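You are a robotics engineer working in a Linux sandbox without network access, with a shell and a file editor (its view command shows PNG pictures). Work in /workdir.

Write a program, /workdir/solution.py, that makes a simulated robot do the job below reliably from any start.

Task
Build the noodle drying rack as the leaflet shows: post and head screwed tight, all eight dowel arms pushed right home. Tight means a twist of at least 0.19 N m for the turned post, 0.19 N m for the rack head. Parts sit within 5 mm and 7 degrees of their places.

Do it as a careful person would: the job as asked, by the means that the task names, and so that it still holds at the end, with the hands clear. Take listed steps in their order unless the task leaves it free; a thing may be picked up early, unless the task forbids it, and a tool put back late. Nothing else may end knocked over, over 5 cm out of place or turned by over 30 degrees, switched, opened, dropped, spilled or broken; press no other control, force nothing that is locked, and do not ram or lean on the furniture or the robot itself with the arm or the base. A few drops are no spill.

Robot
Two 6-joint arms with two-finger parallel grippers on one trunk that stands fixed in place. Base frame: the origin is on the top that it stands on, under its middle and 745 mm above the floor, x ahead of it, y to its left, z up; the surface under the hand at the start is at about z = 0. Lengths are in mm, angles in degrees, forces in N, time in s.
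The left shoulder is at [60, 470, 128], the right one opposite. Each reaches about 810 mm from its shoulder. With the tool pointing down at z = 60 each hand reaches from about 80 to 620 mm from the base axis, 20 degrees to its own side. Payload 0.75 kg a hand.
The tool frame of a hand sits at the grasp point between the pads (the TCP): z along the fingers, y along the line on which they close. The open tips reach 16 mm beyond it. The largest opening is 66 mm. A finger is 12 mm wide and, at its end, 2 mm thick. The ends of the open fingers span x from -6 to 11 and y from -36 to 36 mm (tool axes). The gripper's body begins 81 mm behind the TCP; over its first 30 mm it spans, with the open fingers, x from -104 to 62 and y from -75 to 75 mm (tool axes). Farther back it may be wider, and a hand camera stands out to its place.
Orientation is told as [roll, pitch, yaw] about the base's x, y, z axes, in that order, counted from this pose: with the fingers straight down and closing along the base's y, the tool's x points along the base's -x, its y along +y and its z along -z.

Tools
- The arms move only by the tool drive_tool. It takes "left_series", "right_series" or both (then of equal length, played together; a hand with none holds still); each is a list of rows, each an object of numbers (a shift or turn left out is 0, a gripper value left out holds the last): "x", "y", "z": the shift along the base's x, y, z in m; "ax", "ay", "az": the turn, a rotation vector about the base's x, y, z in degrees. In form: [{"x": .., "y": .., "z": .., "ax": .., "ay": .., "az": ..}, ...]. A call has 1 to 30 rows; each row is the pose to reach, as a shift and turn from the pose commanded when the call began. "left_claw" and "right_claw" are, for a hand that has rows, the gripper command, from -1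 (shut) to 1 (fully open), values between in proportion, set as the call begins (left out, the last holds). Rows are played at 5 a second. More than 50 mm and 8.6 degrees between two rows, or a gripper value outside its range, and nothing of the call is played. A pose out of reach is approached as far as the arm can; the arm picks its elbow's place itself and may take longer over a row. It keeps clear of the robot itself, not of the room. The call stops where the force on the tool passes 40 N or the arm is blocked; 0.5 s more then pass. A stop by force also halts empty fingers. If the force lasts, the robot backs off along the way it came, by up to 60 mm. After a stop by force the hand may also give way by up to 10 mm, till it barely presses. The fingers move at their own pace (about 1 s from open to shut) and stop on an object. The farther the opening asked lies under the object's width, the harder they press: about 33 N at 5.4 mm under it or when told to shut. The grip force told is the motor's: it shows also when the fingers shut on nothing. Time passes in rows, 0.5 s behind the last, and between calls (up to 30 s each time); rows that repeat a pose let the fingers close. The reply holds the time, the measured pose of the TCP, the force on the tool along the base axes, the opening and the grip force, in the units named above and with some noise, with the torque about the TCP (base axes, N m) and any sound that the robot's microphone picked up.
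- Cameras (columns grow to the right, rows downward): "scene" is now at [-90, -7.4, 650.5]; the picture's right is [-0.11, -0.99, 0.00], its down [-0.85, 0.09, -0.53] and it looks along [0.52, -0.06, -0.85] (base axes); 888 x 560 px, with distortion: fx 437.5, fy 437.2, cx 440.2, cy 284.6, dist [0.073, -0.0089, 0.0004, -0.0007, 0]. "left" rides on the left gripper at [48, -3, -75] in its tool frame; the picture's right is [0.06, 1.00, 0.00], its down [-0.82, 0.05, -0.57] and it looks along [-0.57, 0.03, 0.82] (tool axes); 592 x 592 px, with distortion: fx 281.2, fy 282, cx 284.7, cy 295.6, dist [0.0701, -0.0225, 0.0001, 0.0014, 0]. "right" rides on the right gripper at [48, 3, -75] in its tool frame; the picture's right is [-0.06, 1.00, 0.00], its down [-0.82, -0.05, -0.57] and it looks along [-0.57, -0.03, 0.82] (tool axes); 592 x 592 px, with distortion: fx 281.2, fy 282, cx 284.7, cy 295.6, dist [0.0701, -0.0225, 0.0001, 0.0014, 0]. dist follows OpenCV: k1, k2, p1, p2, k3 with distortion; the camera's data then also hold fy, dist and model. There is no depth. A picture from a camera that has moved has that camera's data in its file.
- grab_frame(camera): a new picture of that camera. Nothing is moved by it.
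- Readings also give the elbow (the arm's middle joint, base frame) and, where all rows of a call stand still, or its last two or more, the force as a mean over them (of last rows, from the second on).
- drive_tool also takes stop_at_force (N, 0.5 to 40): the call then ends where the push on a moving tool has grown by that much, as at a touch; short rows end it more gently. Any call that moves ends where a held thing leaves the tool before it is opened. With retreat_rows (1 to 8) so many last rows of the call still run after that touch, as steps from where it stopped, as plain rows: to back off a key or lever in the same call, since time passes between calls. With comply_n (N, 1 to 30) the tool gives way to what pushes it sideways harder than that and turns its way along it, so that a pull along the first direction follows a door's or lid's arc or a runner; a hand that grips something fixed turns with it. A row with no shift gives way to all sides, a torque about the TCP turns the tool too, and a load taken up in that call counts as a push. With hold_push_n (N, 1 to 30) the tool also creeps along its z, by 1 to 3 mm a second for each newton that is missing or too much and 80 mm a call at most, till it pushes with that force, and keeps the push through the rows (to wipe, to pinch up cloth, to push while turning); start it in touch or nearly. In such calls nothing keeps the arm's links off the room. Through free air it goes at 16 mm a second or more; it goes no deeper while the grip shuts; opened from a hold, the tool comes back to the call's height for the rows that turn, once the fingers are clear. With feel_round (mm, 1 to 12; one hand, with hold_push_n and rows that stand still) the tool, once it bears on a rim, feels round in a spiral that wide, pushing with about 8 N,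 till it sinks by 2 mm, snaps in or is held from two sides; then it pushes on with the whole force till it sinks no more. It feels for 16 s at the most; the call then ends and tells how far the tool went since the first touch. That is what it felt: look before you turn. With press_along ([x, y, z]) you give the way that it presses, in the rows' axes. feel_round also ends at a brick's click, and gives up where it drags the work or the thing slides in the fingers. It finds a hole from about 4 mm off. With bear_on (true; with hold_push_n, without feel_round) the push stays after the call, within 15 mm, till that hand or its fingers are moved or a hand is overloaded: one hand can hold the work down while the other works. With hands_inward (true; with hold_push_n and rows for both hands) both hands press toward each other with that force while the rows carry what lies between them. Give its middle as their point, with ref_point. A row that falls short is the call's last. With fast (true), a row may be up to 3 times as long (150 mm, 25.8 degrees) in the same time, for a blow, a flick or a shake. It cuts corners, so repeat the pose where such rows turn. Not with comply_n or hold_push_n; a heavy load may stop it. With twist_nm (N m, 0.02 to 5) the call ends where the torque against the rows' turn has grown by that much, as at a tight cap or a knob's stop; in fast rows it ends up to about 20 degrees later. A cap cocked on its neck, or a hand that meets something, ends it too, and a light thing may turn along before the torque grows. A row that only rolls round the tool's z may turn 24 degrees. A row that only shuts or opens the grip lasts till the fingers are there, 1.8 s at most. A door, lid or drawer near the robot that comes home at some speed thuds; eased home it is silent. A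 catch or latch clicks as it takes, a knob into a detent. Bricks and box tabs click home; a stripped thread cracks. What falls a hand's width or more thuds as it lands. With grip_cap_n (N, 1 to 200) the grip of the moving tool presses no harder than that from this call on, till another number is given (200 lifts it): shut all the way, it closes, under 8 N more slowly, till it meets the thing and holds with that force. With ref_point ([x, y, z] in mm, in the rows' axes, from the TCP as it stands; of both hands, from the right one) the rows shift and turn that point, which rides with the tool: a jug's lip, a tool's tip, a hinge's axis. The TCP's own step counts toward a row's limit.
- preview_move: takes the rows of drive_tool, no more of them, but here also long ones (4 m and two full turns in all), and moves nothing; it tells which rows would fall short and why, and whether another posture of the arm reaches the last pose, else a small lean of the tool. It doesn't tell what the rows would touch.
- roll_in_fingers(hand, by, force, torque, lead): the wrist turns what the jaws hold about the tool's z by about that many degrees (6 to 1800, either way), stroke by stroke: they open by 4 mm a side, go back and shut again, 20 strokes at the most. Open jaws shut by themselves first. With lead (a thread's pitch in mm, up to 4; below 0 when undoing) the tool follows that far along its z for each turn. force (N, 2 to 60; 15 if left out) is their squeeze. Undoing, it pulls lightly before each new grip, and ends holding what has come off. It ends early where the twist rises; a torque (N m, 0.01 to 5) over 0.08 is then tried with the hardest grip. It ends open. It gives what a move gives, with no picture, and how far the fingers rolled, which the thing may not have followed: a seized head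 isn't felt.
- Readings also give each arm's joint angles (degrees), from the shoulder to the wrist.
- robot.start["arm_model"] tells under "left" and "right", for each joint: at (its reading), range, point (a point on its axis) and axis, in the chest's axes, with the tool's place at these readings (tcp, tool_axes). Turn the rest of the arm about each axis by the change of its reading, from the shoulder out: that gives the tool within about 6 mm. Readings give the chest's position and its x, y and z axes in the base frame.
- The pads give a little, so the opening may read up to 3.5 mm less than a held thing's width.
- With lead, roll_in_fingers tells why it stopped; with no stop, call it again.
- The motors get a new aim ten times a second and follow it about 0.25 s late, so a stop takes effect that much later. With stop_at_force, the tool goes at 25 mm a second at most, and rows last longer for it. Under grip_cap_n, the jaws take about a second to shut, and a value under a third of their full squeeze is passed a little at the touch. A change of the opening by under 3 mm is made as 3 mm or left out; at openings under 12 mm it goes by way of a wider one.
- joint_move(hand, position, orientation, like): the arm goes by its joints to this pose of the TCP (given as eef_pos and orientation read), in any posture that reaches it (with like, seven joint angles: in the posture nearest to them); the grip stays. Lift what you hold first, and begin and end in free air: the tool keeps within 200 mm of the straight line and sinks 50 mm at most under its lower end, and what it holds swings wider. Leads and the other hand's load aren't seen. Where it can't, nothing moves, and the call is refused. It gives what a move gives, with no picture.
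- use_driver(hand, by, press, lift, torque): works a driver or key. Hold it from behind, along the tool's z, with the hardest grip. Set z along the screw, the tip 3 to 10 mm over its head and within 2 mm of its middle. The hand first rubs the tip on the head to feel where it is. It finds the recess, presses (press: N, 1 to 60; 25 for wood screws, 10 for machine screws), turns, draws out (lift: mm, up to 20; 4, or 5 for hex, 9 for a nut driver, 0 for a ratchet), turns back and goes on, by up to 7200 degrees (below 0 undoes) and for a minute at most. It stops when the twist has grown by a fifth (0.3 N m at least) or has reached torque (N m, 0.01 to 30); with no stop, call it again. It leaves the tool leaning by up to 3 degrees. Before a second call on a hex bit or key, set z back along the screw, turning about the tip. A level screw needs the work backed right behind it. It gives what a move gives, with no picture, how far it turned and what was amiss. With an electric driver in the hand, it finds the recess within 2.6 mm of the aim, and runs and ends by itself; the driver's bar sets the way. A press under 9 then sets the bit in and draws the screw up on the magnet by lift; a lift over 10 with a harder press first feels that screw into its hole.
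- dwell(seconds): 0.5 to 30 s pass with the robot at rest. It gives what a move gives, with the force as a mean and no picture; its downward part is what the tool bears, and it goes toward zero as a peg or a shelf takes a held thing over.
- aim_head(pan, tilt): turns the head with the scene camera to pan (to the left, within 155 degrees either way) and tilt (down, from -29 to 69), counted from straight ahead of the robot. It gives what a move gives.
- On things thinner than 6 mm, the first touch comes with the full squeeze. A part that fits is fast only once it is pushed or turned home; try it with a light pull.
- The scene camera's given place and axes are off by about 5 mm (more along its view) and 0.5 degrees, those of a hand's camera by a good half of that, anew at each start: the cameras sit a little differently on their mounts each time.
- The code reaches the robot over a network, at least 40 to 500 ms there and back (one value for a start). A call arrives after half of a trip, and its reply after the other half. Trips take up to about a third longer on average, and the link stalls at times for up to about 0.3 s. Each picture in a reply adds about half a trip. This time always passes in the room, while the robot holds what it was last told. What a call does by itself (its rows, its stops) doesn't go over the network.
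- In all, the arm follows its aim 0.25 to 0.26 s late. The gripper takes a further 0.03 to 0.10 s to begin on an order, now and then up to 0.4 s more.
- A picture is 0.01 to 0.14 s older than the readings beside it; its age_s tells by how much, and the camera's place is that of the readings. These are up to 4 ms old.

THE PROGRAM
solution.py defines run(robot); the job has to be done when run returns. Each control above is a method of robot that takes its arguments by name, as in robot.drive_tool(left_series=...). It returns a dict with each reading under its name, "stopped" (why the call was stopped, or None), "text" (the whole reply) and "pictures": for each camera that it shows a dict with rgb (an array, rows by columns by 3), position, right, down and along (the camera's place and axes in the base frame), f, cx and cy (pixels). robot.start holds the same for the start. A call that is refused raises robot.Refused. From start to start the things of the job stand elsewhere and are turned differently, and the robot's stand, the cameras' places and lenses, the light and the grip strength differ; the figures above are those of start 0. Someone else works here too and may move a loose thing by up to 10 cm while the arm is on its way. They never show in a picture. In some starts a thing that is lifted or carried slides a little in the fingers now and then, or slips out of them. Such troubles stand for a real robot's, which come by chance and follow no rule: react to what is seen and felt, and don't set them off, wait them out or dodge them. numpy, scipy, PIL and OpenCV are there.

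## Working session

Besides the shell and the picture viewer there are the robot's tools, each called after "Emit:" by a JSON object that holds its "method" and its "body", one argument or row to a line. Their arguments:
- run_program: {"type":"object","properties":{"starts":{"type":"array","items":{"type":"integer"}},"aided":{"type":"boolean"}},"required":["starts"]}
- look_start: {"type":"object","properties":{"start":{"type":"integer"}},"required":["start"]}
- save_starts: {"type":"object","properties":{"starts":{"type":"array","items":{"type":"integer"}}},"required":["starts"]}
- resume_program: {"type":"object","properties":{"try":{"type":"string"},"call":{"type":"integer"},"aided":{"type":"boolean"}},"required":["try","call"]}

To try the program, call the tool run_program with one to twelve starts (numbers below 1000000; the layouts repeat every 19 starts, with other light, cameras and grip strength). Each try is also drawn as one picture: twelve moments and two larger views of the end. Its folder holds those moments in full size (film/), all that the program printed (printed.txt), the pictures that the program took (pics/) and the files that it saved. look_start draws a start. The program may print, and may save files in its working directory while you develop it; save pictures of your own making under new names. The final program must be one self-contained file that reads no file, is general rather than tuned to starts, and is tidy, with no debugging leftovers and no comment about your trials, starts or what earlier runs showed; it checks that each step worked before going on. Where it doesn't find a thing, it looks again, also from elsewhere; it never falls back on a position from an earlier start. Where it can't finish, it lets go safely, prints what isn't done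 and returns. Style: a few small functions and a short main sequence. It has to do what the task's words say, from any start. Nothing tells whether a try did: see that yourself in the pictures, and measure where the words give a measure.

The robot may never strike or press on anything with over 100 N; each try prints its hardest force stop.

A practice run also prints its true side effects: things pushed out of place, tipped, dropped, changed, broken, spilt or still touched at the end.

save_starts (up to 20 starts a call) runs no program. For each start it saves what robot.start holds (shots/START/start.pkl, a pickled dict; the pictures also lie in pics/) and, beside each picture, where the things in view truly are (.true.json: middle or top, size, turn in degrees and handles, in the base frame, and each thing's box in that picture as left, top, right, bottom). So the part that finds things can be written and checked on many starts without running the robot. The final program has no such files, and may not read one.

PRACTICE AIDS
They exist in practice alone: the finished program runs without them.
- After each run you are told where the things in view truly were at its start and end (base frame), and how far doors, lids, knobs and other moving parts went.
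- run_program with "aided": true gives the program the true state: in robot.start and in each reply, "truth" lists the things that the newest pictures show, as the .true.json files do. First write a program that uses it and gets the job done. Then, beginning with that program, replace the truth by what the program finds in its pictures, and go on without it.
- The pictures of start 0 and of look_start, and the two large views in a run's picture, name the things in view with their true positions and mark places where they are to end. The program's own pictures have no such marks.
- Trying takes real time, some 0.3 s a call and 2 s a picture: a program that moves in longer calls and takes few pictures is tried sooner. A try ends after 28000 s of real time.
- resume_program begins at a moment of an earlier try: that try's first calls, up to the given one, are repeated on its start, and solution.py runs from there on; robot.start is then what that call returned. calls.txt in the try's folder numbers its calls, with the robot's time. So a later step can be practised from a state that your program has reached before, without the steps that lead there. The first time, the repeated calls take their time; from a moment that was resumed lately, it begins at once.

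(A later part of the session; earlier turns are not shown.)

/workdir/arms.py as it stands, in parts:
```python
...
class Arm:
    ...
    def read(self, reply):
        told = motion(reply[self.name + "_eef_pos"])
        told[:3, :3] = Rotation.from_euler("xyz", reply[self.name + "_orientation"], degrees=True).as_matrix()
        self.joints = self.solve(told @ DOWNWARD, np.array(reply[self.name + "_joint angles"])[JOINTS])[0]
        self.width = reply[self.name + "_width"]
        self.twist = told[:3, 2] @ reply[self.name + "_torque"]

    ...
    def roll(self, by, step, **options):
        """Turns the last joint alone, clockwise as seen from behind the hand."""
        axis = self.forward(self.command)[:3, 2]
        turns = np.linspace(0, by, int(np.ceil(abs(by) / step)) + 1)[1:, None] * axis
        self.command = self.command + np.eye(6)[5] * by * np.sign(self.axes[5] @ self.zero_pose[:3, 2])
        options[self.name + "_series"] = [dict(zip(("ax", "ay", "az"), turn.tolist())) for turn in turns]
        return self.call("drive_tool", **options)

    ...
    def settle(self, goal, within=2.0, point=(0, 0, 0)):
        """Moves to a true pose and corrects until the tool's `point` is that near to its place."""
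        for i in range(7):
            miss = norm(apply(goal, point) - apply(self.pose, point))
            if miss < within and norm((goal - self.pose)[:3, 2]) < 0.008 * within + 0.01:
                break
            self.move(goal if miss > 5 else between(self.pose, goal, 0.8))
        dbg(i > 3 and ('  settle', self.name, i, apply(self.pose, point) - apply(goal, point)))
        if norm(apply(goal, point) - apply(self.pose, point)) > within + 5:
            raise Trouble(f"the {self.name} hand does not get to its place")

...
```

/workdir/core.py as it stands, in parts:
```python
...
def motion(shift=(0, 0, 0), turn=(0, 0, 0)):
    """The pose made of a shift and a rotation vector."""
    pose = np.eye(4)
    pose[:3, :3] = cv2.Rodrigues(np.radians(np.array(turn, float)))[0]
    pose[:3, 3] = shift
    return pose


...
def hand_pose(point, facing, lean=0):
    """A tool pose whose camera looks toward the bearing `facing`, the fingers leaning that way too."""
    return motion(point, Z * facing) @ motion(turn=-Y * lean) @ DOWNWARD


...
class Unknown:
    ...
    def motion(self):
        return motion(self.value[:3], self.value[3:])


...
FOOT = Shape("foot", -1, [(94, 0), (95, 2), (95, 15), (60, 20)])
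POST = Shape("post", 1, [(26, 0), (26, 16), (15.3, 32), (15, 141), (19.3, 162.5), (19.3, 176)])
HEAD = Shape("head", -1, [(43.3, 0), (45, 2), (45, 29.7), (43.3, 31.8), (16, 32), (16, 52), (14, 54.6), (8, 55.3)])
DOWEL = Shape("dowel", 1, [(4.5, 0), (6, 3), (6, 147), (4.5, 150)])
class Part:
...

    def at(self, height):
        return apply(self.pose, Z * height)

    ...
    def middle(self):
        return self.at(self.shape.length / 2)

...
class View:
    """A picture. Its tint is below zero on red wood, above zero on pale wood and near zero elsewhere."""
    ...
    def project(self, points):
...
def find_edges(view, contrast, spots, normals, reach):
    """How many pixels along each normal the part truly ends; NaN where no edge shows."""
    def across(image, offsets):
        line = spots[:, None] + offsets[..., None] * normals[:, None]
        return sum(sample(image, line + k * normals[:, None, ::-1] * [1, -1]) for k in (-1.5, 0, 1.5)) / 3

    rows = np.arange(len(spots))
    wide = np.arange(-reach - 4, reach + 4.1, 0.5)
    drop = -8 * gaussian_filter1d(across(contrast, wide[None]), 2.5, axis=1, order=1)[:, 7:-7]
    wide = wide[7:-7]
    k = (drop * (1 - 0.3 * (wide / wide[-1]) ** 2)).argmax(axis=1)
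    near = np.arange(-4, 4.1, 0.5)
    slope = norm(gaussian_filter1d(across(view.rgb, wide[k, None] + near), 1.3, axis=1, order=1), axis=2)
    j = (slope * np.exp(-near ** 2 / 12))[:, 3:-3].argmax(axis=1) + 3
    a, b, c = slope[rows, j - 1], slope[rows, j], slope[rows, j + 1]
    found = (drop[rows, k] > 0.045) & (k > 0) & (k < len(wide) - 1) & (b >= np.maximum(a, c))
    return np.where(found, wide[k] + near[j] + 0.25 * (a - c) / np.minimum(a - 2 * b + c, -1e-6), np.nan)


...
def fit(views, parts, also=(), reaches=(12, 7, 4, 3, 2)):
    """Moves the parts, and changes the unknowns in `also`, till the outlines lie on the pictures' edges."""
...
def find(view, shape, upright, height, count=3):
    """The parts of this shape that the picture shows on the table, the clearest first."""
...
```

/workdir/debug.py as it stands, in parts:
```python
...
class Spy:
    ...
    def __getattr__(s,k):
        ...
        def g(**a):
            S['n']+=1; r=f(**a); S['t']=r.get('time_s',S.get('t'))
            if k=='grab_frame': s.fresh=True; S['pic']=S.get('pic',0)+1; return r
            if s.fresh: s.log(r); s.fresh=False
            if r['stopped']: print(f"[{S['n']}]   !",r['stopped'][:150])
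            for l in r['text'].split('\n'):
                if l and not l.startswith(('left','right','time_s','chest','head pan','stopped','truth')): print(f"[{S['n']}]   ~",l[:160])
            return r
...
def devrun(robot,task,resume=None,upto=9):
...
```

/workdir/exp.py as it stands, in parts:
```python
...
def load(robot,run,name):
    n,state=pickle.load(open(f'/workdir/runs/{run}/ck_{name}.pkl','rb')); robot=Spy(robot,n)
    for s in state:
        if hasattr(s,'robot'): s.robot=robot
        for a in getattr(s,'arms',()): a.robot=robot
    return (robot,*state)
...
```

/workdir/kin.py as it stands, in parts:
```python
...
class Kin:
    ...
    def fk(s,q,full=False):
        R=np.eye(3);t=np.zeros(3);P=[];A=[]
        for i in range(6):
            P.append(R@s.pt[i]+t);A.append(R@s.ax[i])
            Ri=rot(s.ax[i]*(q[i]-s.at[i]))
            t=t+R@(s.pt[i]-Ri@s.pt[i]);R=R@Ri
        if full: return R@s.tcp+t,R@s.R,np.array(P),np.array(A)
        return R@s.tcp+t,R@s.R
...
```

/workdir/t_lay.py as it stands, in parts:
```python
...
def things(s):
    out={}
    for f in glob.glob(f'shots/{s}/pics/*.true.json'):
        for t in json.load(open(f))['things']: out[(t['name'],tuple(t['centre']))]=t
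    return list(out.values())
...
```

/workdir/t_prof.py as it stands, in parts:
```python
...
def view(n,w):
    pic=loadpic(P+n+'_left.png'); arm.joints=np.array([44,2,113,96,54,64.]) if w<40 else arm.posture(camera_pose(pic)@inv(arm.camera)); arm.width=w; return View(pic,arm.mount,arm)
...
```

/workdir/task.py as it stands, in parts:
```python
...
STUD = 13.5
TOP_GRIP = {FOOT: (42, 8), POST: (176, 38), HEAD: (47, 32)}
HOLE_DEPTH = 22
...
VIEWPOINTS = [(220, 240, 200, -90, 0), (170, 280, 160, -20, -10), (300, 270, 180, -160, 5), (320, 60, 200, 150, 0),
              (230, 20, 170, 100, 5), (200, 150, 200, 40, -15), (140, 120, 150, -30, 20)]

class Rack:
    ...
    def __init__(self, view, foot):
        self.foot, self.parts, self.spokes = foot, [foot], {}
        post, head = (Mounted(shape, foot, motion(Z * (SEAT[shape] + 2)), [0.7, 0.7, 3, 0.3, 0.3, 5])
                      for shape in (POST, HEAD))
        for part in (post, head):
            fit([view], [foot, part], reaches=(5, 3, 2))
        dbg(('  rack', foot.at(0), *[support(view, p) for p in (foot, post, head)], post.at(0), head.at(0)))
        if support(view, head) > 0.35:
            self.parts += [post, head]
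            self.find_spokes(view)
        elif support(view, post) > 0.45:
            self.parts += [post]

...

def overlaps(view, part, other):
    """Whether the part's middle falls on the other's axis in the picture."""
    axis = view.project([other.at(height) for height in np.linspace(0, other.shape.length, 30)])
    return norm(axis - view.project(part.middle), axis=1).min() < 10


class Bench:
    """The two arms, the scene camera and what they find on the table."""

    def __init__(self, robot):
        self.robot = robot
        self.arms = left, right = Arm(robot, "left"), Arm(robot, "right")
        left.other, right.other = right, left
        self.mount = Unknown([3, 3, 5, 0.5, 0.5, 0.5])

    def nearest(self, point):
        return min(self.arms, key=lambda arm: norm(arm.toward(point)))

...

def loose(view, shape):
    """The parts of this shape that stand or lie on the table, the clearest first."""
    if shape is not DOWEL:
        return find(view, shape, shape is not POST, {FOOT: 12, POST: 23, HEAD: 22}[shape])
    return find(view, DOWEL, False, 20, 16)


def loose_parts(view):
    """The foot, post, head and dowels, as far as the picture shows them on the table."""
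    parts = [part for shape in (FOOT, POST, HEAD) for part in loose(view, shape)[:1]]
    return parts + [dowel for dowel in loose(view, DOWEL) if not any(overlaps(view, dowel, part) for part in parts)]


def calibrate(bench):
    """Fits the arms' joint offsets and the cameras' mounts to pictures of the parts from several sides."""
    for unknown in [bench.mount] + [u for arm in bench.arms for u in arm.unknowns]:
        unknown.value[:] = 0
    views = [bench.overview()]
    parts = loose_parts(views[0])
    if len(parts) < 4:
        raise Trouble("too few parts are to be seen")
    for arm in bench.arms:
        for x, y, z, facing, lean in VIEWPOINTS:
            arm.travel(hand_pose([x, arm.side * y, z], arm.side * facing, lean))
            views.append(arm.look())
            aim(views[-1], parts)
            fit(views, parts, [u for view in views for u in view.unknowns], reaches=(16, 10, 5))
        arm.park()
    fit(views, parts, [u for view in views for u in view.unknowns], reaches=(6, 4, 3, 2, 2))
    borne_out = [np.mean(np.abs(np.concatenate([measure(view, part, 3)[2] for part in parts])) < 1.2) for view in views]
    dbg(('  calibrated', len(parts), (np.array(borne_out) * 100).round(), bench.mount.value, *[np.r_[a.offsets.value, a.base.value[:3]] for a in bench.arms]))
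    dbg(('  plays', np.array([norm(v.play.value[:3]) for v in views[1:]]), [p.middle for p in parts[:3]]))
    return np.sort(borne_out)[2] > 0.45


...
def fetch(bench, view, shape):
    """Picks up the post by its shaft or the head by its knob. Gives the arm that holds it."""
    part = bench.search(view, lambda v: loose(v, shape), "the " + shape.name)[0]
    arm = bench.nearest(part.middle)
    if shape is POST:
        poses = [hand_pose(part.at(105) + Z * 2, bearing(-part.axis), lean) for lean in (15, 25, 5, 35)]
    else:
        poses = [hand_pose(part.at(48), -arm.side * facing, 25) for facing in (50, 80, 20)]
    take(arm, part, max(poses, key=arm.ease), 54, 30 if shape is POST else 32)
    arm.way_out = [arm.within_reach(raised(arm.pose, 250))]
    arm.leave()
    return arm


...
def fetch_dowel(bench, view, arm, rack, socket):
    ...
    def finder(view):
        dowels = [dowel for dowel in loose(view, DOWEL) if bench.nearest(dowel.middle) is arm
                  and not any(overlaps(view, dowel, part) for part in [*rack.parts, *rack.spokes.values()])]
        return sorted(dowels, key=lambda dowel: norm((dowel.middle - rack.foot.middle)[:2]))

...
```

View /workdir/v/a.png

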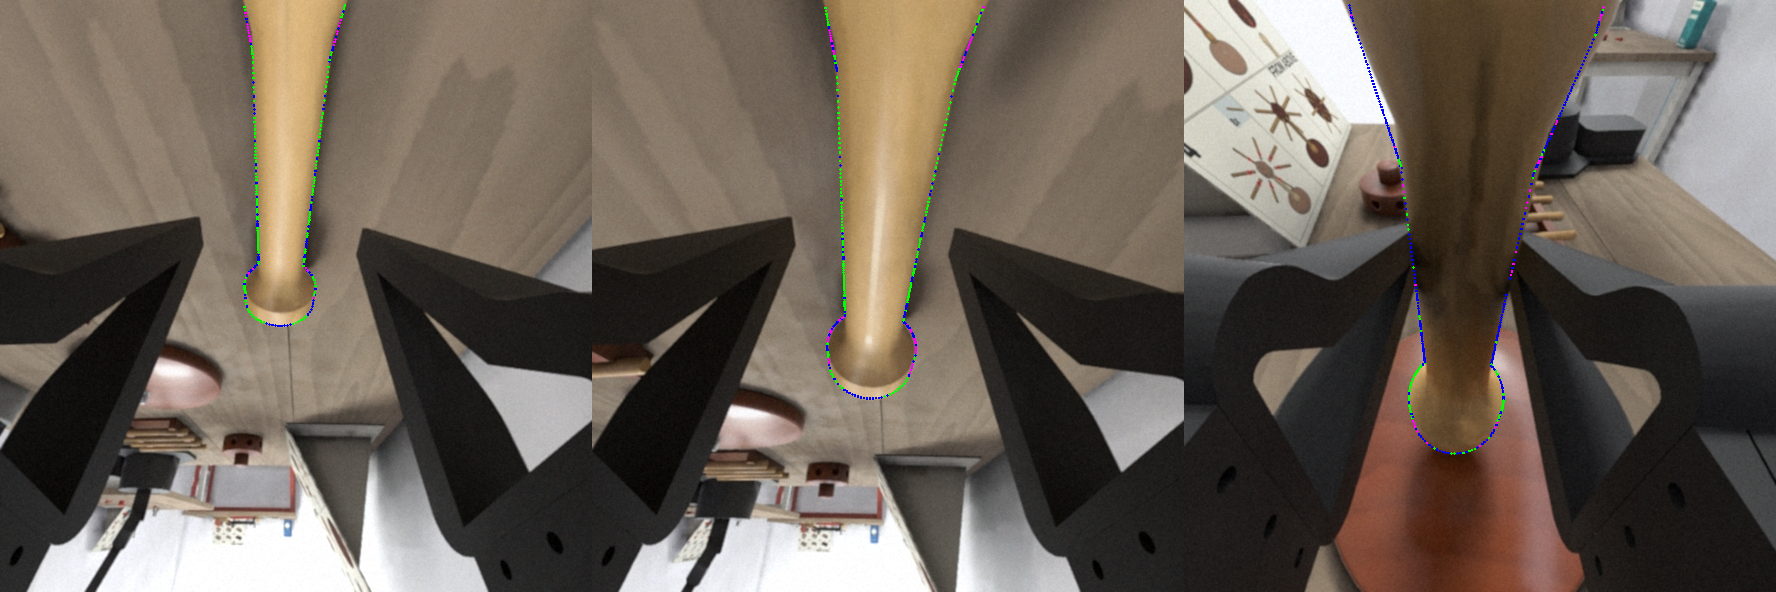

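```bash
cd /workdir && python3 - <<'E'
s=open('core.py').read()
s=s.replace('''    j = (slope * np.exp(-near ** 2 / 12))[:, 3:-3].argmax(axis=1) + 3
''','''    peaks = (slope >= np.roll(slope, 1, axis=1)) & (slope >= np.roll(slope, -1, axis=1))
    j = (peaks * slope * np.exp(-near ** 2 / 12))[:, 2:-2].argmax(axis=1) + 2
''')
s=s.replace("[(26, 0), (26, 16), (15.3, 32), (15, 141), (19.3, 162.5), (19.3, 176)]","[(24.5, 0), (26, 2), (26, 14), (15, 32), (15, 144), (19.2, 162), (19.2, 176)]")
open('core.py','w').write(s)
E
python3 t_prof.py; cat > t_f.py <<'E'
from t_c import *
for s in range(19):
    class Rb: start=pickle.load(open(f'/workdir/shots/{s}/start.pkl','rb'))
    b=Bench(Rb); T=things(s); v=View(Rb.start['pictures']['scene'],b.mount); out=[]
    for sh in(FOOT,POST,HEAD,DOWEL):
        good=[];bad=[]
        for p in loose(v,sh):
            d=min([norm(np.array(t['centre'])[:2]-p.middle[:2]) for t in T if sh.name in t['name'] and 'rest' not in t['name']]+[99])
            (good if d<22 else bad).append(int(p.support*100))
        out.append(f'{sh.name} {good[-3:]}{len(good) if sh is DOWEL else ""}'+(f' BAD{bad[:3]}' if bad else ''))
    print(s,' '.join(out))
E
python3 t_f.py
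```

```text
[25.  25.  25.  19.6  2.4 25.  24.5]
088 [452.6 314.   22.2] 0.8333333333333334
090 [452.9 315.2  21.8] 0.8225352112676056
122 [451.  315.1  22.3] 0.8480565371024735
124 [451.1 316.1  21.8] 0.7928176795580111
154 [449.  316.1  22.1] 0.8439716312056738
156 [449.1 316.4  21.6] 0.7960893854748603
187 [449.  316.1  21.9] 0.8466898954703833
189 [449.3 316.9  21.5] 0.814404432132964
103 [261.4  34.2 154.1] 0.5289672544080605
136 [263.2  34.8 154.9] 0.5213032581453634
169 [262.5  34.5 155.4] 0.5240506329113924
200 [262.7  34.  152.3] 0.5577889447236181
0 746 [-0.96, -0.02, 0.3]
8 706 [-0.36, -0.12, 0.06]
16 25 [-0.39, -0.07, 0.34]
24 9 [0.11, 0.22, 0.39]
32 26 [0.37, 0.44, 0.51]
40 82 [-0.04, 0.02, 0.24]
48 116 [-0.14, -0.05, -0.01]
56 142 [-0.12, -0.07, -0.02]
64 142 [-0.11, -0.05, -0.01]
72 140 [-0.1, -0.05, -0.01]
80 121 [-0.11, -0.06, -0.02]
88 100 [-0.1, -0.04, -0.0]
96 113 [-0.09, -0.04, 0.0]
104 122 [-0.04, 0.01, 0.06]
112 134 [-0.03, 0.01, 0.06]
120 136 [0.02, 0.06, 0.12]
128 136 [0.03, 0.07, 0.11]
136 120 [0.06, 0.09, 0.14]
144 367 [-0.43, -0.24, -0.03]
152 151 [-0.12, 0.09, 0.21]
160 15 [-0.05, 0.05, 0.2]
0 foot [93] post [99] head [90] dowel [89, 85, 81]8 BAD[53, 52, 49]
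1 foot [81] post [94] head [93] dowel [90, 84, 83]8 BAD[49, 49, 45]
2 foot [55] post [90] head [57] dowel [96, 94, 93]8 BAD[55, 52, 52]
3 foot [84] post [60] head [91] BAD[60] dowel [98, 96, 93]8 BAD[58, 55, 53]
4 foot [72] post [] head [76] dowel [89, 88, 85]8 BAD[53, 52, 52]
5 foot [86] post [98] head [88] dowel [84, 83, 83]8 BAD[55, 52, 51]
6 foot [81] post [94] head [90] dowel [87, 80, 79]8 BAD[56, 53, 53]
7 foot [68] post [68] head [88] dowel [98, 87, 79]8 BAD[58, 57, 51]
8 foot [80] post [] head [86] dowel [83, 77, 76]8 BAD[52, 51, 50]
9 foot [80] post [98] head [86] dowel [94, 90, 68]8 BAD[50, 46, 45]
10 foot [72] post [97] head [88] BAD[48] dowel [92, 88, 86]8 BAD[54, 53, 51]
11 foot [80] post [87] head [93] dowel [93, 84, 82]8 BAD[55, 54, 51]
12 foot [93] post [] BAD[88] head [83] dowel [100, 98, 98]8 BAD[50, 50, 50]
13 foot [62] post [74] head [89] dowel [81, 80, 77]8 BAD[64, 55, 53]
14 foot [92] post [95] head [84] dowel [95, 95, 90]8 BAD[54, 53, 52]
15 foot [84] post [97] head [83] dowel [85, 85, 83]8 BAD[54, 50, 49]
16 foot [73] post [98] head [83] dowel [96, 94, 85]8 BAD[56, 54, 52]
17 foot [68] post [99] head [92] dowel [85, 85, 79]8 BAD[51, 51, 48]
18 foot [85] post [] BAD[54] head [79] dowel [84, 82, 80]8 BAD[50, 50, 50]
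```

```bash
cd /workdir && python3 - <<'E'
s=open('task.py').read()
s=s.replace("(230, 20, 170, 100, 5)","(230, 20, 170, 70, 5)")
a=s.index("def overlaps("); b=s.index("class Bench:")
s=s[:a]+s[b:]
a=s.index("def loose(view"); b=s.index("def calibrate(")
s=s[:a]+'''def loose(view, shape):
    """The feet, posts or heads that seem to stand or lie on the table, the clearest first."""
    return find(view, shape, shape is not POST, {FOOT: 12, POST: 23, HEAD: 22}[shape])


def loose_dowels(view, known):
    """The dowels that lie on their rests or on the table, and are not mere likenesses of known parts."""
    known, dowels = list(known), []
    for dowel in find(view, DOWEL, False, 20, 16):
        axes = [part.at(height) for part in known + dowels for height in np.linspace(0, part.shape.length, 30)]
        apart = norm(view.project(np.reshape(axes, (-1, 3))) - view.project(dowel.middle), axis=1)
        if dowel.support > 0.58 and (apart > 10).all():
            dowels.append(dowel)
    return dowels


def loose_parts(view):
    """The foot, post, head and dowels, as far as the picture shows them on the table."""
    parts = [part for shape in (FOOT, POST, HEAD) for part in loose(view, shape)[:1]]
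    return parts + loose_dowels(view, parts)


'''+s[b:]
s=s.replace('''        dowels = [dowel for dowel in loose(view, DOWEL) if bench.nearest(dowel.middle) is arm
                  and not any(overlaps(view, dowel, part) for part in [*rack.parts, *rack.spokes.values()])]
        return sorted(dowels, key=lambda dowel: norm((dowel.middle - rack.foot.middle)[:2]))''','''        dowels = loose_dowels(view, [*rack.parts[1:], *rack.spokes.values()])
        dowels.sort(key=lambda dowel: norm(dowel.middle - rack.foot.middle))
        return [dowel for dowel in dowels if bench.nearest(dowel.middle) is arm]''')
open('task.py','w').write(s)
E
cat > solution.py <<'E'
import sys; sys.path.insert(0,'/workdir')
import task, debug
def run(robot):
    debug.devrun(robot,task)
E
```

```text
(no output)
```

Emit:
{"method": "run_program", "body": {
  "starts": [0],
  "aided": true
}}

```text
start 0: the program ran to its end; ended at 455 s after 305 calls; force stops 7, the hardest at 54 N; side effects: none; picture: runs/027_start0/film.png
truly, at the start (base frame, mm): noodle rack foot middle [260.0, 13.0, 20.0], turned 165.0 degrees; dowel arm middle [190.0, 326.0, 20.0], turned 6.0 degrees; dowel arm middle [195.0, 283.0, 20.0], turned 6.0 degrees; dowel arm middle [200.0, 241.0, 20.0], turned 6.0 degrees; dowel arm middle [205.0, 196.0, 20.0], turned 6.0 degrees; dowel arm middle [168.0, -180.0, 20.0], turned 1.0 degrees; dowel arm middle [169.0, -223.0, 20.0], turned 1.0 degrees; dowel arm middle [170.0, -266.0, 20.0], turned 1.0 degrees; dowel arm middle [171.0, -309.0, 20.0], turned 1.0 degrees; turned post middle [453.0, 318.0, 23.0], turned 85.0 degrees; rack head middle [327.0, -314.0, 28.0], turned -118.0 degrees; rack leaflet middle [524.0, -404.0, 133.0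], turned -90.0 degrees; dowel rest middle [170.0, -246.0, 10.0], turned -89.0 degrees; dowel rest middle [198.0, 261.0, 10.0], turned -84.0 degrees
truly, at the end (base frame, mm): noodle rack foot middle [246.0, 36.0, 20.0], turned 166.0 degrees; dowel arm middle [190.0, 326.0, 20.0], turned 6.0 degrees; dowel arm middle [195.0, 283.0, 20.0], turned 6.0 degrees; dowel arm middle [200.0, 241.0, 20.0], turned 6.0 degrees; dowel arm middle [205.0, 196.0, 20.0], turned 6.0 degrees; dowel arm middle [168.0, -180.0, 20.0], turned 1.0 degrees; dowel arm middle [169.0, -223.0, 20.0], turned 1.0 degrees; dowel arm middle [170.0, -266.0, 20.0], turned 1.0 degrees; dowel arm middle [171.0, -309.0, 20.0], turned 1.0 degrees; turned post middle [246.0, 36.0, 121.0], turned 64.0 degrees; rack head middle [336.0, -315.0, 28.0], turned -117.0 degrees; rack leaflet middle [524.0, -404.0, 133.0], turned -90.0 degrees; fine semolina bag middle [565.0, 520.0, 85.0], turned -80.0 degrees; dowel rest middle [198.0, 261.0, 10.0], turned -84.0 degrees
[274]   ~ stops so far: 5, the hardest at 54 N
[275]   ~ stops so far: 5, the hardest at 54 N
[276]   ~ stops so far: 5, the hardest at 54 N
[277]   ~ stops so far: 5, the hardest at 54 N
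[278]   ~ stops so far: 5, the hardest at 54 N
[279]   ~ stops so far: 5, the hardest at 54 N
[280]   ~ stops so far: 5, the hardest at 54 N
[280]   settle right 6 [0.7 1.6 2.3]
[281]   ! stopped in row 1 (right hand): the force on the tool passed its limit at 48 N (the readings are from after the stop); the commanded pose is now the me
[281]   ~ stops so far: 6, the hardest at 54 N
Trouble: a move was stopped: stopped in row 1 (right hand): the force on the tool passed its limit at 48 N (the readings are from after the stop); the commanded pose is now the measured one
[282]   ~ stops so far: 6, the hardest at 54 N
[283]   ~ stops so far: 6, the hardest at 54 N
[284]   ~ stops so far: 6, the hardest at 54 N
[285]   ~ stops so far: 6, the hardest at 54 N
== step 3 call 285 t 432.5 cpu 29
[286]   rack [247.   34.4  -0. ] 0.85 0.86 0.0 [246.7  34.5  26.4] [247.   34.4 204. ]
[287]      T rack head [337, -315, 28] yaw -117 tilt 0 [0, 55] 
[287]   ~ stops so far: 6, the hardest at 54 N
[288]   ~ stops so far: 6, the hardest at 54 N
[289]   ~ stops so far: 6, the hardest at 54 N
[290]   hover right head 80 0.95 [ 337.8 -315.3   27.9] [-1.   1.4  0.2]
[291]   ~ stops so far: 6, the hardest at 54 N
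[292]   hover right head 28 0.86 [ 338.1 -315.7   28. ] [ 0.3 -0.3  0.2]
[293]   ~ stops so far: 6, the hardest at 54 N
[294]   ~ stops so far: 6, the hardest at 54 N
[295]   ~ stops so far: 6, the hardest at 54 N
[296]   ~ stops so far: 6, the hardest at 54 N
[297]   ~ stops so far: 6, the hardest at 54 N
[298]   ~ stops so far: 6, the hardest at 54 N
[299]   ~ stops so far: 6, the hardest at 54 N
[300]   ~ stops so far: 6, the hardest at 54 N
[300]   settle right 6 [0.9 0.6 2.4]
[301]   ! stopped in row 1 (right hand): the force on the tool passed its limit at 43 N (the readings are from after the stop); the commanded pose is now the me
[301]   ~ stops so far: 7, the hardest at 54 N
Trouble: a move was stopped: stopped in row 1 (right hand): the force on the tool passed its limit at 43 N (the readings are from after the stop); the commanded pose is now the measured one
[302]   ~ stops so far: 7, the hardest at 54 N
[303]   ~ stops so far: 7, the hardest at 54 N
[304]   ~ stops so far: 7, the hardest at 54 N
[305]   ~ stops so far: 7, the hardest at 54 N
Not done screwing on the head
```

```bash
cd /workdir && sed -i "s/'head pan','stopped','truth'))/'head pan','stopped','truth','stops so far'))/" debug.py; grep -v "stops so far" runs/027_start0/printed.txt | head -75 | cut -c1-230
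```

```text
== step 0 call 0 t None cpu 0
[12]      T fine semolina bag [565, 520, 85] yaw -80 tilt 0 [0, 170] 
[53]   calibrated 11 [93. 74. 81. 75. 94. 86. 93. 79. 91. 86. 93. 78. 89. 83. 89.] [-1.5 -2.8 -0.5 -0.1  0.   0.3] [ 0.9  0.  -0.1 -2.7 -1.9  1.5 -6.5 -4.3 -1.3] [ 0.7 -0.2  0.  -2.  -0.8  1.8 -0.5  0.3  0. ]
[53]   plays [0.5 0.1 0.3 0.4 0.6 0.2 0.8 0.6 0.4 1.3 0.3 0.4 0.2 0.5] [array([261. ,  11.6,  10.1]), array([453.3, 310.3,  22.6]), array([ 328.6, -316. ,   27.6])]
== step 1 call 53 t 114.0 cpu 21
[54]   rack [261.   11.3  -0. ] 0.93 0.0 0.0 [261.   11.3  28. ] [261.1  11.3 204. ]
[54]   spot [250.  32.   0.] 10 left [40.]
[58]   hover left foot 80 0.97 [260.6  11.4  10.2] [-0.4  0.1  0.2]
[60]   hover left foot 28 0.88 [260.7  11.3  10.7] [ 0.1 -0.1  0.5]
== step 1 call 72 t 142.8 cpu 23
[75]   rack [252.7  31.5  -0. ] 0.92 0.0 0.0 [252.7  31.5  28. ] [252.7  31.4 204. ]
== step 2 call 75 t 148.7 cpu 23
[76]   rack [252.7  31.5  -0. ] 0.92 0.0 0.0 [252.7  31.5  28. ] [252.6  31.4 204. ]
[77]      T noodle rack foot [252, 33, 20] yaw 164 tilt 0 [0, 40] 
[80]   hover left post 80 0.75 [453.2 311.4  24.2] [0.  0.8 1.3]
[82]   hover left post 28 0.78 [453.4 312.1  24.1] [ 0.1  0.7 -0. ]
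[91]   yaw 260 -100.52 [ 44.8   1.2 113.7  95.9  55.1  66.5]
[94]   sight left [-0.9  0.8  0.   0.1  0.2 -0.1] [-1.   0.3 -0.2  0.   0.1  0.2] 0.58 0.94 rack 0.51 0.83 [252.6  31.5   0. ] origin [254.6  32.7  67. ]
[95]      T turned post [253, 33, 155] yaw 79 tilt 0 [60, 250] 
[99]   guided [-0.3  1.4  2.8]
[100]   pressed [ 1.4 -0.2 -8.2]
[102]   sight left [ 2.   1.3 -0.  -0.2 -1.3  0. ] [-1.2  1.4  0.5  0.   0.3  0.1] 0.64 0.94 rack 0.22 0.78 [252.3  31.3   0. ] origin [251.2  31.9  32.7]
[102]   on stud [-0.4 -1.2 -6.8]
[103]      T turned post [252, 33, 126] yaw 78 tilt 0 [31, 220] 
== step 2 call 105 t 187.6 cpu 25
[109]   rack [252.5  31.3  -0. ] 0.87 0.96 0.0 [252.4  31.6  30.1] [252.4  31.2 204. ]
[115]   hover left post 45 1.0 [252.1  30.6 123. ] [-0.4 -1.1  4.9]
[121]   stroke 0 [250.7  31.  209.8] False 0.02 -137 []
[127]   stroke 1 [248.9  31.4 205.7] False 0.04 -137 []
[133]   stroke 2 [249.6  31.9 202.8] False 0.08 -137 []
[139]   stroke 3 [247.8  31.9 201.8] False 0.04 -137 []
[145]   stroke 4 [247.6  32.5 200.1] False 0.07 -137 []
[151]   ! stopped in row 7 (left hand): the torque grew by the amount asked; the commanded pose is now the measured one
[151]   stroke 5 [246.5  32.5 201.1] True -0.28 34 []
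[161]   stroke 6 [246.1  34.  198.7] True 0.45 119 [40. 38. 49. 45.]
== step 3 call 164 t 287.7 cpu 26
[169]   rack [247.   34.4  -0. ] 0.86 0.86 0.0 [246.7  34.5  26.4] [247.   34.4 204. ]
[170]      T noodle rack foot [246, 36, 20] yaw 166 tilt 0 [0, 40] 
[170]      T turned post [246, 36, 121] yaw 64 tilt 0 [26, 215] 
[173]   hover right head 80 1.0 [ 327.9 -315.2   27.8] [-0.9  0.9  0.1]
[175]   hover right head 28 0.89 [ 328.1 -315.5   28.3] [ 0.2 -0.3  0.5]
[183]   settle right 6 [0.7 0.7 2.3]
[184]   ! stopped in row 1 (right hand): the force on the tool passed its limit at 48 N (the readings are from after the stop); the commanded pose is now the me
Trouble: a move was stopped: stopped in row 1 (right hand): the force on the tool passed its limit at 48 N (the readings are from after the stop); the commanded pose is now the measured one
== step 3 call 188 t 320.3 cpu 26
[189]   rack [247.   34.4  -0. ] 0.88 0.87 0.0 [246.7  34.5  26.4] [247.   34.4 204. ]
[193]   hover right head 80 0.97 [ 327.6 -314.9   27.7] [-1.   1.3  0. ]
[195]   hover right head 28 0.85 [ 327.6 -315.2   28.2] [-0.  -0.3  0.6]
[203]   settle right 6 [1.8 1.3 2.2]
[204]   ! stopped in row 1 (right hand): the force on the tool passed its limit at 46 N (the readings are from after the stop); the commanded pose is now the me
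Trouble: a move was stopped: stopped in row 1 (right hand): the force on the tool passed its limit at 46 N (the readings are from after the stop); the commanded pose is now the measured one
== step 3 call 208 t 343.5 cpu 27
[209]   rack [247.   34.4  -0. ] 0.86 0.87 0.0 [246.7  34.5  26.5] [247.   34.4 204. ]
[213]   hover right head 80 0.98 [ 327.6 -314.8   27.8] [-0.9  1.3  0.1]
[215]   hover right head 28 0.85 [ 327.4 -315.2   28. ] [-0.2 -0.4  0.3]
[222]   ! stopped in row 1 (right hand): the force on the tool passed its limit at 40 N (the readings are from after the stop); the commanded pose is now the me
Trouble: a move was stopped: stopped in row 1 (right hand): the force on the tool passed its limit at 40 N (the readings are from after the stop); the commanded pose is now the measured one
== step 3 call 226 t 364.6 cpu 28
[227]   rack [247.   34.4  -0. ] 0.88 0.86 0.0 [246.7  34.5  26.5] [247.   34.4 204. ]
[231]   hover right head 80 0.99 [ 327.4 -314.9   27.7] [-0.7  1.2  0. ]
[233]   hover right head 28 0.9 [ 327.2 -315.2   27.9] [-0.2 -0.3  0.2]
[241]   ! stopped in row 1 (right hand): the force on the tool passed its limit at 40 N (the readings are from after the stop); the commanded pose is now the me
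Trouble: a move was stopped: stopped in row 1 (right hand): the force on the tool passed its limit at 40 N (the readings are from after the stop); the commanded pose is now the measured one
== step 3 call 245 t 386.8 cpu 28
[246]   rack [247.   34.4  -0. ] 0.86 0.87 0.0 [246.7  34.5  26.4] [246.9  34.4 204. ]
[250]   hover right head 80 0.99 [ 328.2 -314.8   27.8] [-1.   1.2  0.2]
[252]   hover right head 28 0.89 [ 328.  -315.1   27.8] [-0.2 -0.3 -0.1]
[260]   settle right 6 [ 2.2 -0.1  2.8]
[261]   ! stopped in row 1 (right hand): the force on the tool passed its limit at 54 N (the readings are from after the stop); the commanded pose is now the me
Trouble: a move was stopped: stopped in row 1 (right hand): the force on the tool passed its limit at 54 N (the readings are from after the stop); the commanded pose is now the measured one
== step 3 call 265 t 409.6 cpu 29
[266]   rack [247.   34.4  -0. ] 0.86 0.87 0.0 [246.7  34.5  26.4] [247.   34.4 204. ]
[270]   hover right head 80 0.98 [ 327.3 -314.7   27.8] [-0.6  1.2  0.1]
[272]   hover right head 28 0.86 [ 327.  -314.9   28.2] [-0.4 -0.2  0.4]
[280]   settle right 6 [0.7 1.6 2.3]
```

```bash
cd /workdir && python3 - <<'E'
s=open('task.py').read()
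s=s.replace("HEAD: (47, 32)}","HEAD: (51, 32)}").replace("hand_pose(part.at(48), -arm","hand_pose(part.at(52.5), -arm")
s=s.replace('''            fit([view], [foot, part], reaches=(5, 3, 2))
''','''            fit([view], [foot, part], reaches=(5, 3, 2))
            part.accept([0.5, 0.5, 0.3, 0.3, 0.3, 5])
''')
open('task.py','w').write(s)
s=open('core.py').read()
s=s.replace('''    def at(self, height):
''','''    def accept(self, spread):
        """Takes the pose as fitted for the expected one, give or take a new spread."""
        self.rough = self.rough @ self.offset.motion()
        self.offset.value[:], self.offset.spread[:] = 0, spread

    def at(self, height):
''',1)
open('core.py','w').write(s)
s=open('arms.py').read()
s=s.replace("for i in range(7):","for i in range(6):")
open('arms.py','w').write(s)
E
cat > mk.sh <<'E'
#!/bin/bash
# mk.sh [run call]
if [ -n "$1" ]; then R=",resume=('$1',$2)"; fi
cat > /workdir/solution.py <<F
import sys; sys.path.insert(0,'/workdir')
import task, debug
def run(robot):
    debug.devrun(robot,task$R)
    print(chr(10)*3000 if 0 else '')
F
E
chmod +x mk.sh; ./mk.sh 027_start0 164
```

```text
(no output)
```

Emit:
{"method": "resume_program", "body": {
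  "try": "027_start0",
  "call": 164,
  "aided": true
}}

```text
start 0: the program ran to its end; ended at 1080 s after 515 calls; force stops 0; side effects: none; picture: runs/028_start0/film.png
truly, at the start (base frame, mm): noodle rack foot middle [260.0, 13.0, 20.0], turned 165.0 degrees; dowel arm middle [190.0, 326.0, 20.0], turned 6.0 degrees; dowel arm middle [195.0, 283.0, 20.0], turned 6.0 degrees; dowel arm middle [200.0, 241.0, 20.0], turned 6.0 degrees; dowel arm middle [205.0, 196.0, 20.0], turned 6.0 degrees; dowel arm middle [168.0, -180.0, 20.0], turned 1.0 degrees; dowel arm middle [169.0, -223.0, 20.0], turned 1.0 degrees; dowel arm middle [170.0, -266.0, 20.0], turned 1.0 degrees; dowel arm middle [171.0, -309.0, 20.0], turned 1.0 degrees; turned post middle [453.0, 318.0, 23.0], turned 85.0 degrees; rack head middle [327.0, -314.0, 28.0], turned -118.0 degrees; rack leaflet middle [524.0, -404.0, 133.0], turned -90.0 degrees; dowel rest middle [170.0, -246.0, 10.0], turned -89.0 degrees; dowel rest middle [198.0, 261.0, 10.0], turned -84.0 degrees
truly, at the end (base frame, mm): noodle rack foot middle [275.0, 65.0, 20.0], turned -29.0 degrees; dowel arm middle [266.0, 163.0, 214.0], turned 95.0 degrees; dowel arm middle [338.0, 140.0, 214.0], turned 49.0 degrees; dowel arm middle [373.0, 73.0, 214.0], turned -175.0 degrees; dowel arm middle [199.0, 130.0, 214.0], turned -42.0 degrees; dowel arm middle [351.0, 0.0, 214.0], turned 139.0 degrees; dowel arm middle [176.0, 55.0, 214.0], turned 6.0 degrees; dowel arm middle [213.0, -12.0, 214.0], turned -129.0 degrees; dowel arm middle [285.0, -33.0, 214.0], turned -84.0 degrees; turned post middle [275.0, 65.0, 121.0], turned -131.0 degrees; rack head middle [275.0, 65.0, 229.0], turned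 51.0 degrees; rack leaflet middle [524.0, -404.0, 133.0], turned -90.0 degrees; fine semolina bag middle [565.0, 520.0, 85.0], turned -80.0 degrees; dowel rest middle [197.0, 265.0, 10.0], turned -84.0 degrees
  0.8 1. ]
[608]   hover left dowel 28 0.88 [190.7 328.7  20.5] [ 0.   0.4 -0.4]
[617]   dowels right [([174.0, -309.0], np.float64(0.87))]
[621]   hover right dowel 80 0.88 [ 172.2 -308.3   21.1] [-1.3  0.5  1.2]
[622]      T dowel arm [284, 542, 317] yaw 120 tilt 13 [303, 330] r 477.1 az 89
[622]      T dowel rest [197, 265, 10] yaw -84 tilt 0 [0, 20] 
[623]   hover right dowel 28 0.94 [ 172.3 -308.7   21.3] [ 0.  -0.4  0.2]
[635]   sight left [-0.5  0.6  0.1 -0.2 -0.3 -0.1] [ 0.6  0.1  0.1  0.1  0.  -0.1] 0.69 0.69 rack 0.62 0.81 [274.1  64.1 201.1] origin [264.6 153.3 217. ]
[635]   sight right [ 1.8  0.6  0.5 -0.2 -0.   0.2] [ 0.   0.1  0.7 -0.1 -0.   0. ] 0.67 0.71 rack 0.85 0.81 [274.1  64.1 201.1] origin [284.1 -25.1 216.9]
[636]      T dowel arm [257, 220, 217] yaw 96 tilt 12 [210, 225] r 155.9 az 96
[636]      T dowel arm [290, -89, 217] yaw -84 tilt 13 [209, 225] r 154.8 az -84
[636]      T dowel rest [169, -242, 10] yaw -89 tilt 0 [0, 20] 
[641]   guided [-0.3 -0.9  4.8] [-1.5  0.4  3.9]
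[642]     push -1 0 [-0.1 -0.1 -1.6] [-0.1  0.5 -0.3]
[643]     push -6 0 [ 0.4 -0.1 -6.3] [-0.2  0.6 -4.5]
[644]     push -11 0 [  0.8   0.2 -10. ] [  0.3   0.3 -10.7]
[645]     push -16 0 [  0.3   0.5 -16.2] [ -0.2   0.4 -15. ]
[646]     push -22 0 [  1.   -0.  -21.8] [  0.2   0.4 -21.1]
[647]     push -25 4 [  2.5  -1.6 -22. ] [  0.8   1.2 -21.7]
[648]     push -25 8 [  2.4  -1.8 -21.8] [  0.8   1.4 -21.8]
[649]   pushed [-21.65, -22.0] [274.9  64.  200.8]
[650]      T dowel arm [266, 163, 217] yaw 95 tilt 13 [210, 224] r 98.4 az 95
[650]      T dowel arm [199, 130, 214] yaw -42 tilt 15 [202, 225] r 100.0 az 139
[650]      T dowel arm [285, -33, 216] yaw -84 tilt 13 [207, 225] r 98.5 az -84
== step 4 call 654 t 1034.7 cpu 21
[662]      T dowel arm [266, 163, 214] yaw 95 tilt 15 [203, 225] r 98.4 az 95
[662]      T dowel arm [285, -33, 214] yaw -84 tilt 15 [203, 225] r 98.5 az -84
[673]   rack [ 243.2 -146.1    0. ] 0.0 0.01 0.04 [ 243.2 -146.1   28. ] [ 243.2 -146.1  204.3]
Trouble: the head is not to be seen on the post
== step 4 call 673 t 1071.0 cpu 21
[679]   rack [275.1  63.7  -0.1] 0.85 0.51 0.81 [274.8  63.7  26.2] [274.8  64.2 201.1]
[679]     spoke 0 0.15 0.51 3.07
[679]     spoke 1 0.15 0.49 1.56
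[679]     spoke 2 0.15 0.74 0.72
[679]     spoke 3 0.15 0.86 2.45
[679]     spoke 4 0.14 0.52 1.34
[679]     spoke 5 0.14 0.49 0.53
[679]     spoke 6 0.14 0.72 0.79
[679]     spoke 7 0.15 0.74 3.64
[679]     yaw 5.74 5 3.64 0.61 [274.9  64.2 201.1]
BUILT
```

```bash
cd /workdir && grep -v " T dowel\|push -\|hover\| T noodle\| T turned" runs/028_start0/printed.txt | cut -c1-200 | head -130
```

```text
== step 3 call 164 t None cpu 0
[169]   rack [247.   34.4  -0. ] 0.87 0.87 0.0 [246.7  34.5  26.4] [247.   34.4 204. ]
[170]      T fine semolina bag [565, 520, 85] yaw -80 tilt 0 [0, 170] 
[182]   yaw 20 100.12 [ 63.8  29.4  34.3  16.3  96.4 -33.4]
[186]   sight right [ 1.1  0.8 -2.  -0.3  0.9 -0.5] [ 0.4  0.5  0.1  0.1 -0.  -0. ] 0.76 0.7 rack 0.12 0.74 [246.6  34.6  26.4] origin [246.8  33.5 244.7]
[187]      T rack head [247, 35, 264] yaw -99 tilt 0 [236, 292] 
[191]   guided [-0.3 -0.4  5.3]
[192]   pressed [-0.6  0.5 -9. ]
[194]   sight right [ 1.1  0.  -0.2 -0.1  1.4 -0.3] [ 0.1  0.2 -0.1  0.  -0.2 -0. ] 0.79 0.64 rack 0.05 0.63 [246.2  34.1  26.3] origin [246.1  34.3 206.6]
[194]   on stud [-0.   0.1 -8.9]
[195]      T rack head [246, 35, 234] yaw -98 tilt 0 [206, 261] 
== step 3 call 197 t 330.6 cpu 2
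[200]   rack [246.8  34.   -0. ] 0.77 0.56 0.91 [246.5  34.2  26.8] [246.7  34.5 205.9]
[200]     yaw 37.8 40 2.31 0.36 [246.6  34.5 205.9]
[213]   stroke 0 [245.4  35.1 255.8] False 0.04 -135 []
[219]   stroke 1 [246.8  34.8 253.7] False 0.08 -135 []
[225]   stroke 2 [247.   36.2 252.4] False 0.08 -135 []
[231]   stroke 3 [247.4  34.9 251.4] False 0.11 -135 []
[237]   stroke 4 [246.4  34.7 250.6] False 0.09 -135 []
[243]   ! stopped in row 8 (left hand): the torque grew by the amount asked; the commanded pose is now the measured one
[243]   stroke 5 [245.1  35.2 250.3] True -0.35 25 []
[256]   stroke 6 [247.6  36.8 250.2] True 0.67 110 [35. 38. 24. 14. 35. 40. 67.]
== step 4 call 259 t 430.2 cpu 3
[264]   rack [247.5  36.1  -0. ] 0.78 0.55 0.87 [247.1  36.4  26.1] [247.   36.8 201.2]
[264]     yaw 18.22 20 2.15 0.4 [246.9  36.9 201.3]
[265]      T rack head [247, 38, 229] yaw -117 tilt 0 [201, 256] 
== step 4 call 276 t 457.7 cpu 3
[280]   rack [250.9  39.5  -0.1] 0.79 0.54 0.89 [250.7  39.6  26.6] [250.7  40.  200.8]
[280]     yaw 12.33 14 2.21 0.4 [250.6  40.  200.9]
[281]      T rack head [250, 41, 229] yaw -168 tilt 0 [201, 256] 
== step 4 call 291 t 483.3 cpu 4
[295]   rack [253.6  43.9  -0.1] 0.73 0.55 0.87 [253.2  44.   26.3] [253.3  44.3 200.9]
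[295]     yaw 18.72 21 2.09 0.45 [253.2  44.3 200.9]
[296]      T rack head [253, 45, 229] yaw 108 tilt 0 [201, 256] 
== step 4 call 308 t 511.2 cpu 4
[312]   rack [257.7  46.7  -0.1] 0.84 0.6 0.9 [257.3  46.8  25.8] [257.4  47.3 201. ]
[312]     yaw 27.87 30 1.8 0.44 [257.2  47.3 201. ]
[313]      T rack head [257, 48, 229] yaw 72 tilt 0 [201, 256] 
== step 4 call 325 t 537.9 cpu 5
[329]   rack [260.9  52.5  -0.1] 0.83 0.59 0.92 [260.5  52.5  26.1] [260.6  52.8 201.3]
[329]     yaw 8.47 10 2.37 0.33 [260.5  52.8 201.3]
[329]   dowels left [([204.0, 194.0], np.float64(0.97)), ([199.0, 239.0], np.float64(0.96)), ([197.0, 282.0], np.float64(0.99)), ([192.0, 325.0], np.float64(1.0))]
[330]      T rack head [260, 54, 229] yaw 8 tilt 0 [201, 256] 
[344]   dowels right [([171.0, -182.0], np.float64(0.96)), ([172.0, -225.0], np.float64(0.94)), ([173.0, -268.0], np.float64(0.81)), ([174.0, -311.0], np.float64(0.83))]
[362]   sight left [-1.4  0.8 -0.5 -0.4 -0.2 -0.1] [ 0.3 -0.5 -0.  -0.2 -0.2 -0. ] 0.59 0.59 rack 0.48 0.92 [260.4  52.9 201.4] origin [246.1 141.1 218.7]
[362]   sight right [-0.4  0.7  0.4 -0.3 -0.  -0.2] [ 0.6  0.3 -0.1  0.  -0.1  0.1] 0.65 0.55 rack 0.46 0.92 [260.4  52.9 201.4] origin [272.8 -34.8 216.5]
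[368]   guided [-1.2  0.   4. ] [0.2 0.2 3.9]
[376]   pushed [-22.09, -21.21] [261.3  52.6 201.3]
== step 4 call 381 t 623.5 cpu 8
[388]   rack [261.9  52.   -0. ] 0.83 0.59 0.89 [261.5  52.1  25.6] [261.5  52.4 201.2]
[388]     spoke 2 0.15 0.59 0.08
[388]     spoke 6 0.13 0.66 1.35
[388]     yaw 8.87 9 3.18 0.31 [261.5  52.4 201.2]
== step 4 call 399 t 652.3 cpu 8
[403]   rack [263.8  54.4  -0.1] 0.79 0.52 0.88 [263.5  54.6  25.5] [263.5  54.9 201.3]
[403]     spoke 0 0.14 0.35 2.15
[403]     spoke 4 0.12 0.56 0.6
[403]     yaw 24.04 23 1.98 0.34 [263.4  54.9 201.3]
[404]      T rack head [263, 56, 229] yaw -66 tilt 0 [201, 256] 
== step 4 call 414 t 678.5 cpu 8
[418]   rack [267.8  57.8  -0. ] 0.69 0.54 0.85 [267.5  57.9  26. ] [267.4  58.3 201.2]
[418]     spoke 3 0.13 0.8 0.94
[418]     spoke 7 0.13 0.74 2.19
[418]     yaw 21.27 22 1.92 0.62 [267.4  58.3 201.2]
[419]      T rack head [267, 59, 229] yaw -114 tilt 0 [201, 256] 
== step 4 call 429 t 704.7 cpu 9
[433]   rack [268.4  59.4  -0. ] 0.79 0.58 0.89 [268.1  59.5  26.3] [268.2  60.  200.9]
[433]     spoke 1 0.14 0.69 1.93
[433]     spoke 5 0.13 0.48 1.48
[433]     yaw 4.44 4 2.3 0.4 [268.2  59.9 201. ]
[433]   dowels left [([199.0, 239.0], np.float64(0.97)), ([196.0, 282.0], np.float64(1.0)), ([190.0, 325.0], np.float64(0.99))]
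[434]      T rack head [268, 61, 229] yaw 140 tilt 0 [201, 256] 
[449]   dowels right [([170.0, -225.0], np.float64(0.91)), ([173.0, -268.0], np.float64(0.81)), ([173.0, -311.0], np.float64(0.83))]
[467]   settle right 5 [ 0.1 -0.1 -1.4]
[470]   sight left [ 0.4  0.7 -0.1 -0.4 -0.4 -0.2] [ 0.2 -0.   0.4 -0.  -0.1 -0.1] 0.7 0.61 rack 0.39 0.9 [268.   59.9 201.1] origin [261.  151.2 214.9]
[470]   sight right [-1.3  0.7  0.1 -0.1  0.   0.3] [-0.   0.3  0.4  0.1 -0.1  0. ] 0.68 0.52 rack 0.54 0.9 [268.   59.9 201.1] origin [274.7 -27.2 216.1]
[476]   guided [ 0.6 -1.4  4.8] [-0.1 -0.7  3.2]
[484]   pushed [-22.43, -21.31] [269.4  59.8 200.9]
== step 4 call 489 t 795.7 cpu 12
[496]   rack [269.5  59.4  -0. ] 0.81 0.56 0.89 [269.2  59.4  26.4] [269.3  59.8 201.1]
[496]     spoke 1 0.13 0.66 2.34
[496]     spoke 2 0.15 0.59 0.62
[496]     spoke 5 0.12 0.44 1.42
[496]     spoke 6 0.14 0.72 1.01
[496]     yaw 4.95 5 3.16 0.38 [269.2  59.8 201.1]
[506]   settle left 5 [-0.3 -0.1 -0.2]
== step 4 call 511 t 828.6 cpu 13
[515]   rack [273.   61.4  -0. ] 0.75 0.38 0.88 [272.7  61.3  25.7] [272.7  61.8 201.1]
[515]     spoke 0 0.14 0.65 2.71
[515]     spoke 3 0.11 0.37 -0.12
[515]     spoke 4 0.12 0.55 0.51
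[515]     spoke 7 0.15 0.47 2.99
[515]     yaw 45.04 44 2.18 0.53 [272.7  61.8 201.1]
[515]   dowels left [([196.0, 284.0], np.float64(1.0)), ([192.0, 327.0], np.float64(0.99))]
[516]      T rack head [272, 63, 229] yaw 91 tilt 0 [201, 256] 
[531]   dowels right [([172.0, -266.0], np.float64(0.8)), ([173.0, -309.0], np.float64(0.86))]
[551]   sight left [-0.1  0.7 -1.9 -0.2 -0.4  0.2] [ 0.4 -0.2  0.6 -0.1 -0.  -0. ] 0.78 0.62 rack 0.5 0.88 [272.6  61.8 201.2] origin [272.9 152.4 218.7]
[551]   sight right [ 1.3  0.6  0.5 -0.2 -0.1  0.1] [ 0.   0.5  0.3  0.1 -0.  -0. ] 0.71 0.62 rack 0.69 0.88 [272.6  61.8 201.2] origin [272.3 -26.4 217.7]
[557]   guided [-2.3 -0.5  3.4] [-0.1  1.9  4.3]
[565]   pushed [-22.24, -21.63] [272.7  61.8 201.1]
== step 4 call 570 t 911.7 cpu 16
[582]   rack [273.1  61.3  -0. ] 0.76 0.37 0.86 [272.8  61.3  25.6] [272.8  61.9 201. ]
[582]     spoke 0 0.14 0.48 3.26
[582]     spoke 1 0.13 0.65 2.89
[582]     spoke 2 0.15 0.53 0.63
[582]     spoke 4 0.11 0.42 -0.5
[582]     spoke 5 0.14 0.54 0.6
[582]     spoke 6 0.14 0.69 1.62
[582]     yaw 0.35 0 3.11 0.52 [272.9  61.8 201. ]
== step 4 call 593 t 947.5 cpu 17
[598]      T rack head [274, 65, 229] yaw 51 tilt 0 [201, 256] 
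[602]   rack [274.4  63.7  -0.1] 0.85 0.53 0.81 [274.2  63.7  26.7] [274.2  64.3 200.9]
[602]     spoke 0 0.15 0.46 3.23
[602]     spoke 1 0.15 0.42 2.11
[602]     spoke 3 0.14 0.86 2.29
[602]     spoke 4 0.12 0.44 1.45
[602]     spoke 5 0.13 0.51 1.03
[602]     spoke 7 0.15 0.76 3.73
[602]     yaw 5.92 5 2.74 0.57 [274.3  64.2 200.9]
[602]   dowels left [([191.0, 327.0], np.float64(0.99))]
[617]   dowels right [([174.0, -309.0], np.float64(0.87))]
[635]   sight left [-0.5  0.6  0.1 -0.2 -0.3 -0.1] [ 0.6  0.1  0.1  0.1  0.  -0.1] 0.69 0.69 rack 0.62 0.81 [274.1  64.1 201.1] origin [264.6 153.3 217. ]
[635]   sight right [ 1.8  0.6  0.5 -0.2 -0.   0.2] [ 0.   0.1  0.7 -0.1 -0.   0. ] 0.67 0.71 rack 0.85 0.81 [274.1  64.1 201.1] origin [284.1 -25.1 216.9]
[641]   guided [-0.3 -0.9  4.8] [-1.5  0.4  3.9]
[649]   pushed [-21.65, -22.0] [274.9  64.  200.8]
== step 4 call 654 t 1034.7 cpu 21
[673]   rack [ 243.2 -146.1    0. ] 0.0 0.01 0.04 [ 243.2 -146.1   28. ] [ 243.2 -146.1  204.3]
Trouble: the head is not to be seen on the post
== step 4 call 673 t 1071.0 cpu 21
[679]   rack [275.1  63.7  -0.1] 0.85 0.51 0.81 [274.8  63.7  26.2] [274.8  64.2 201.1]
```

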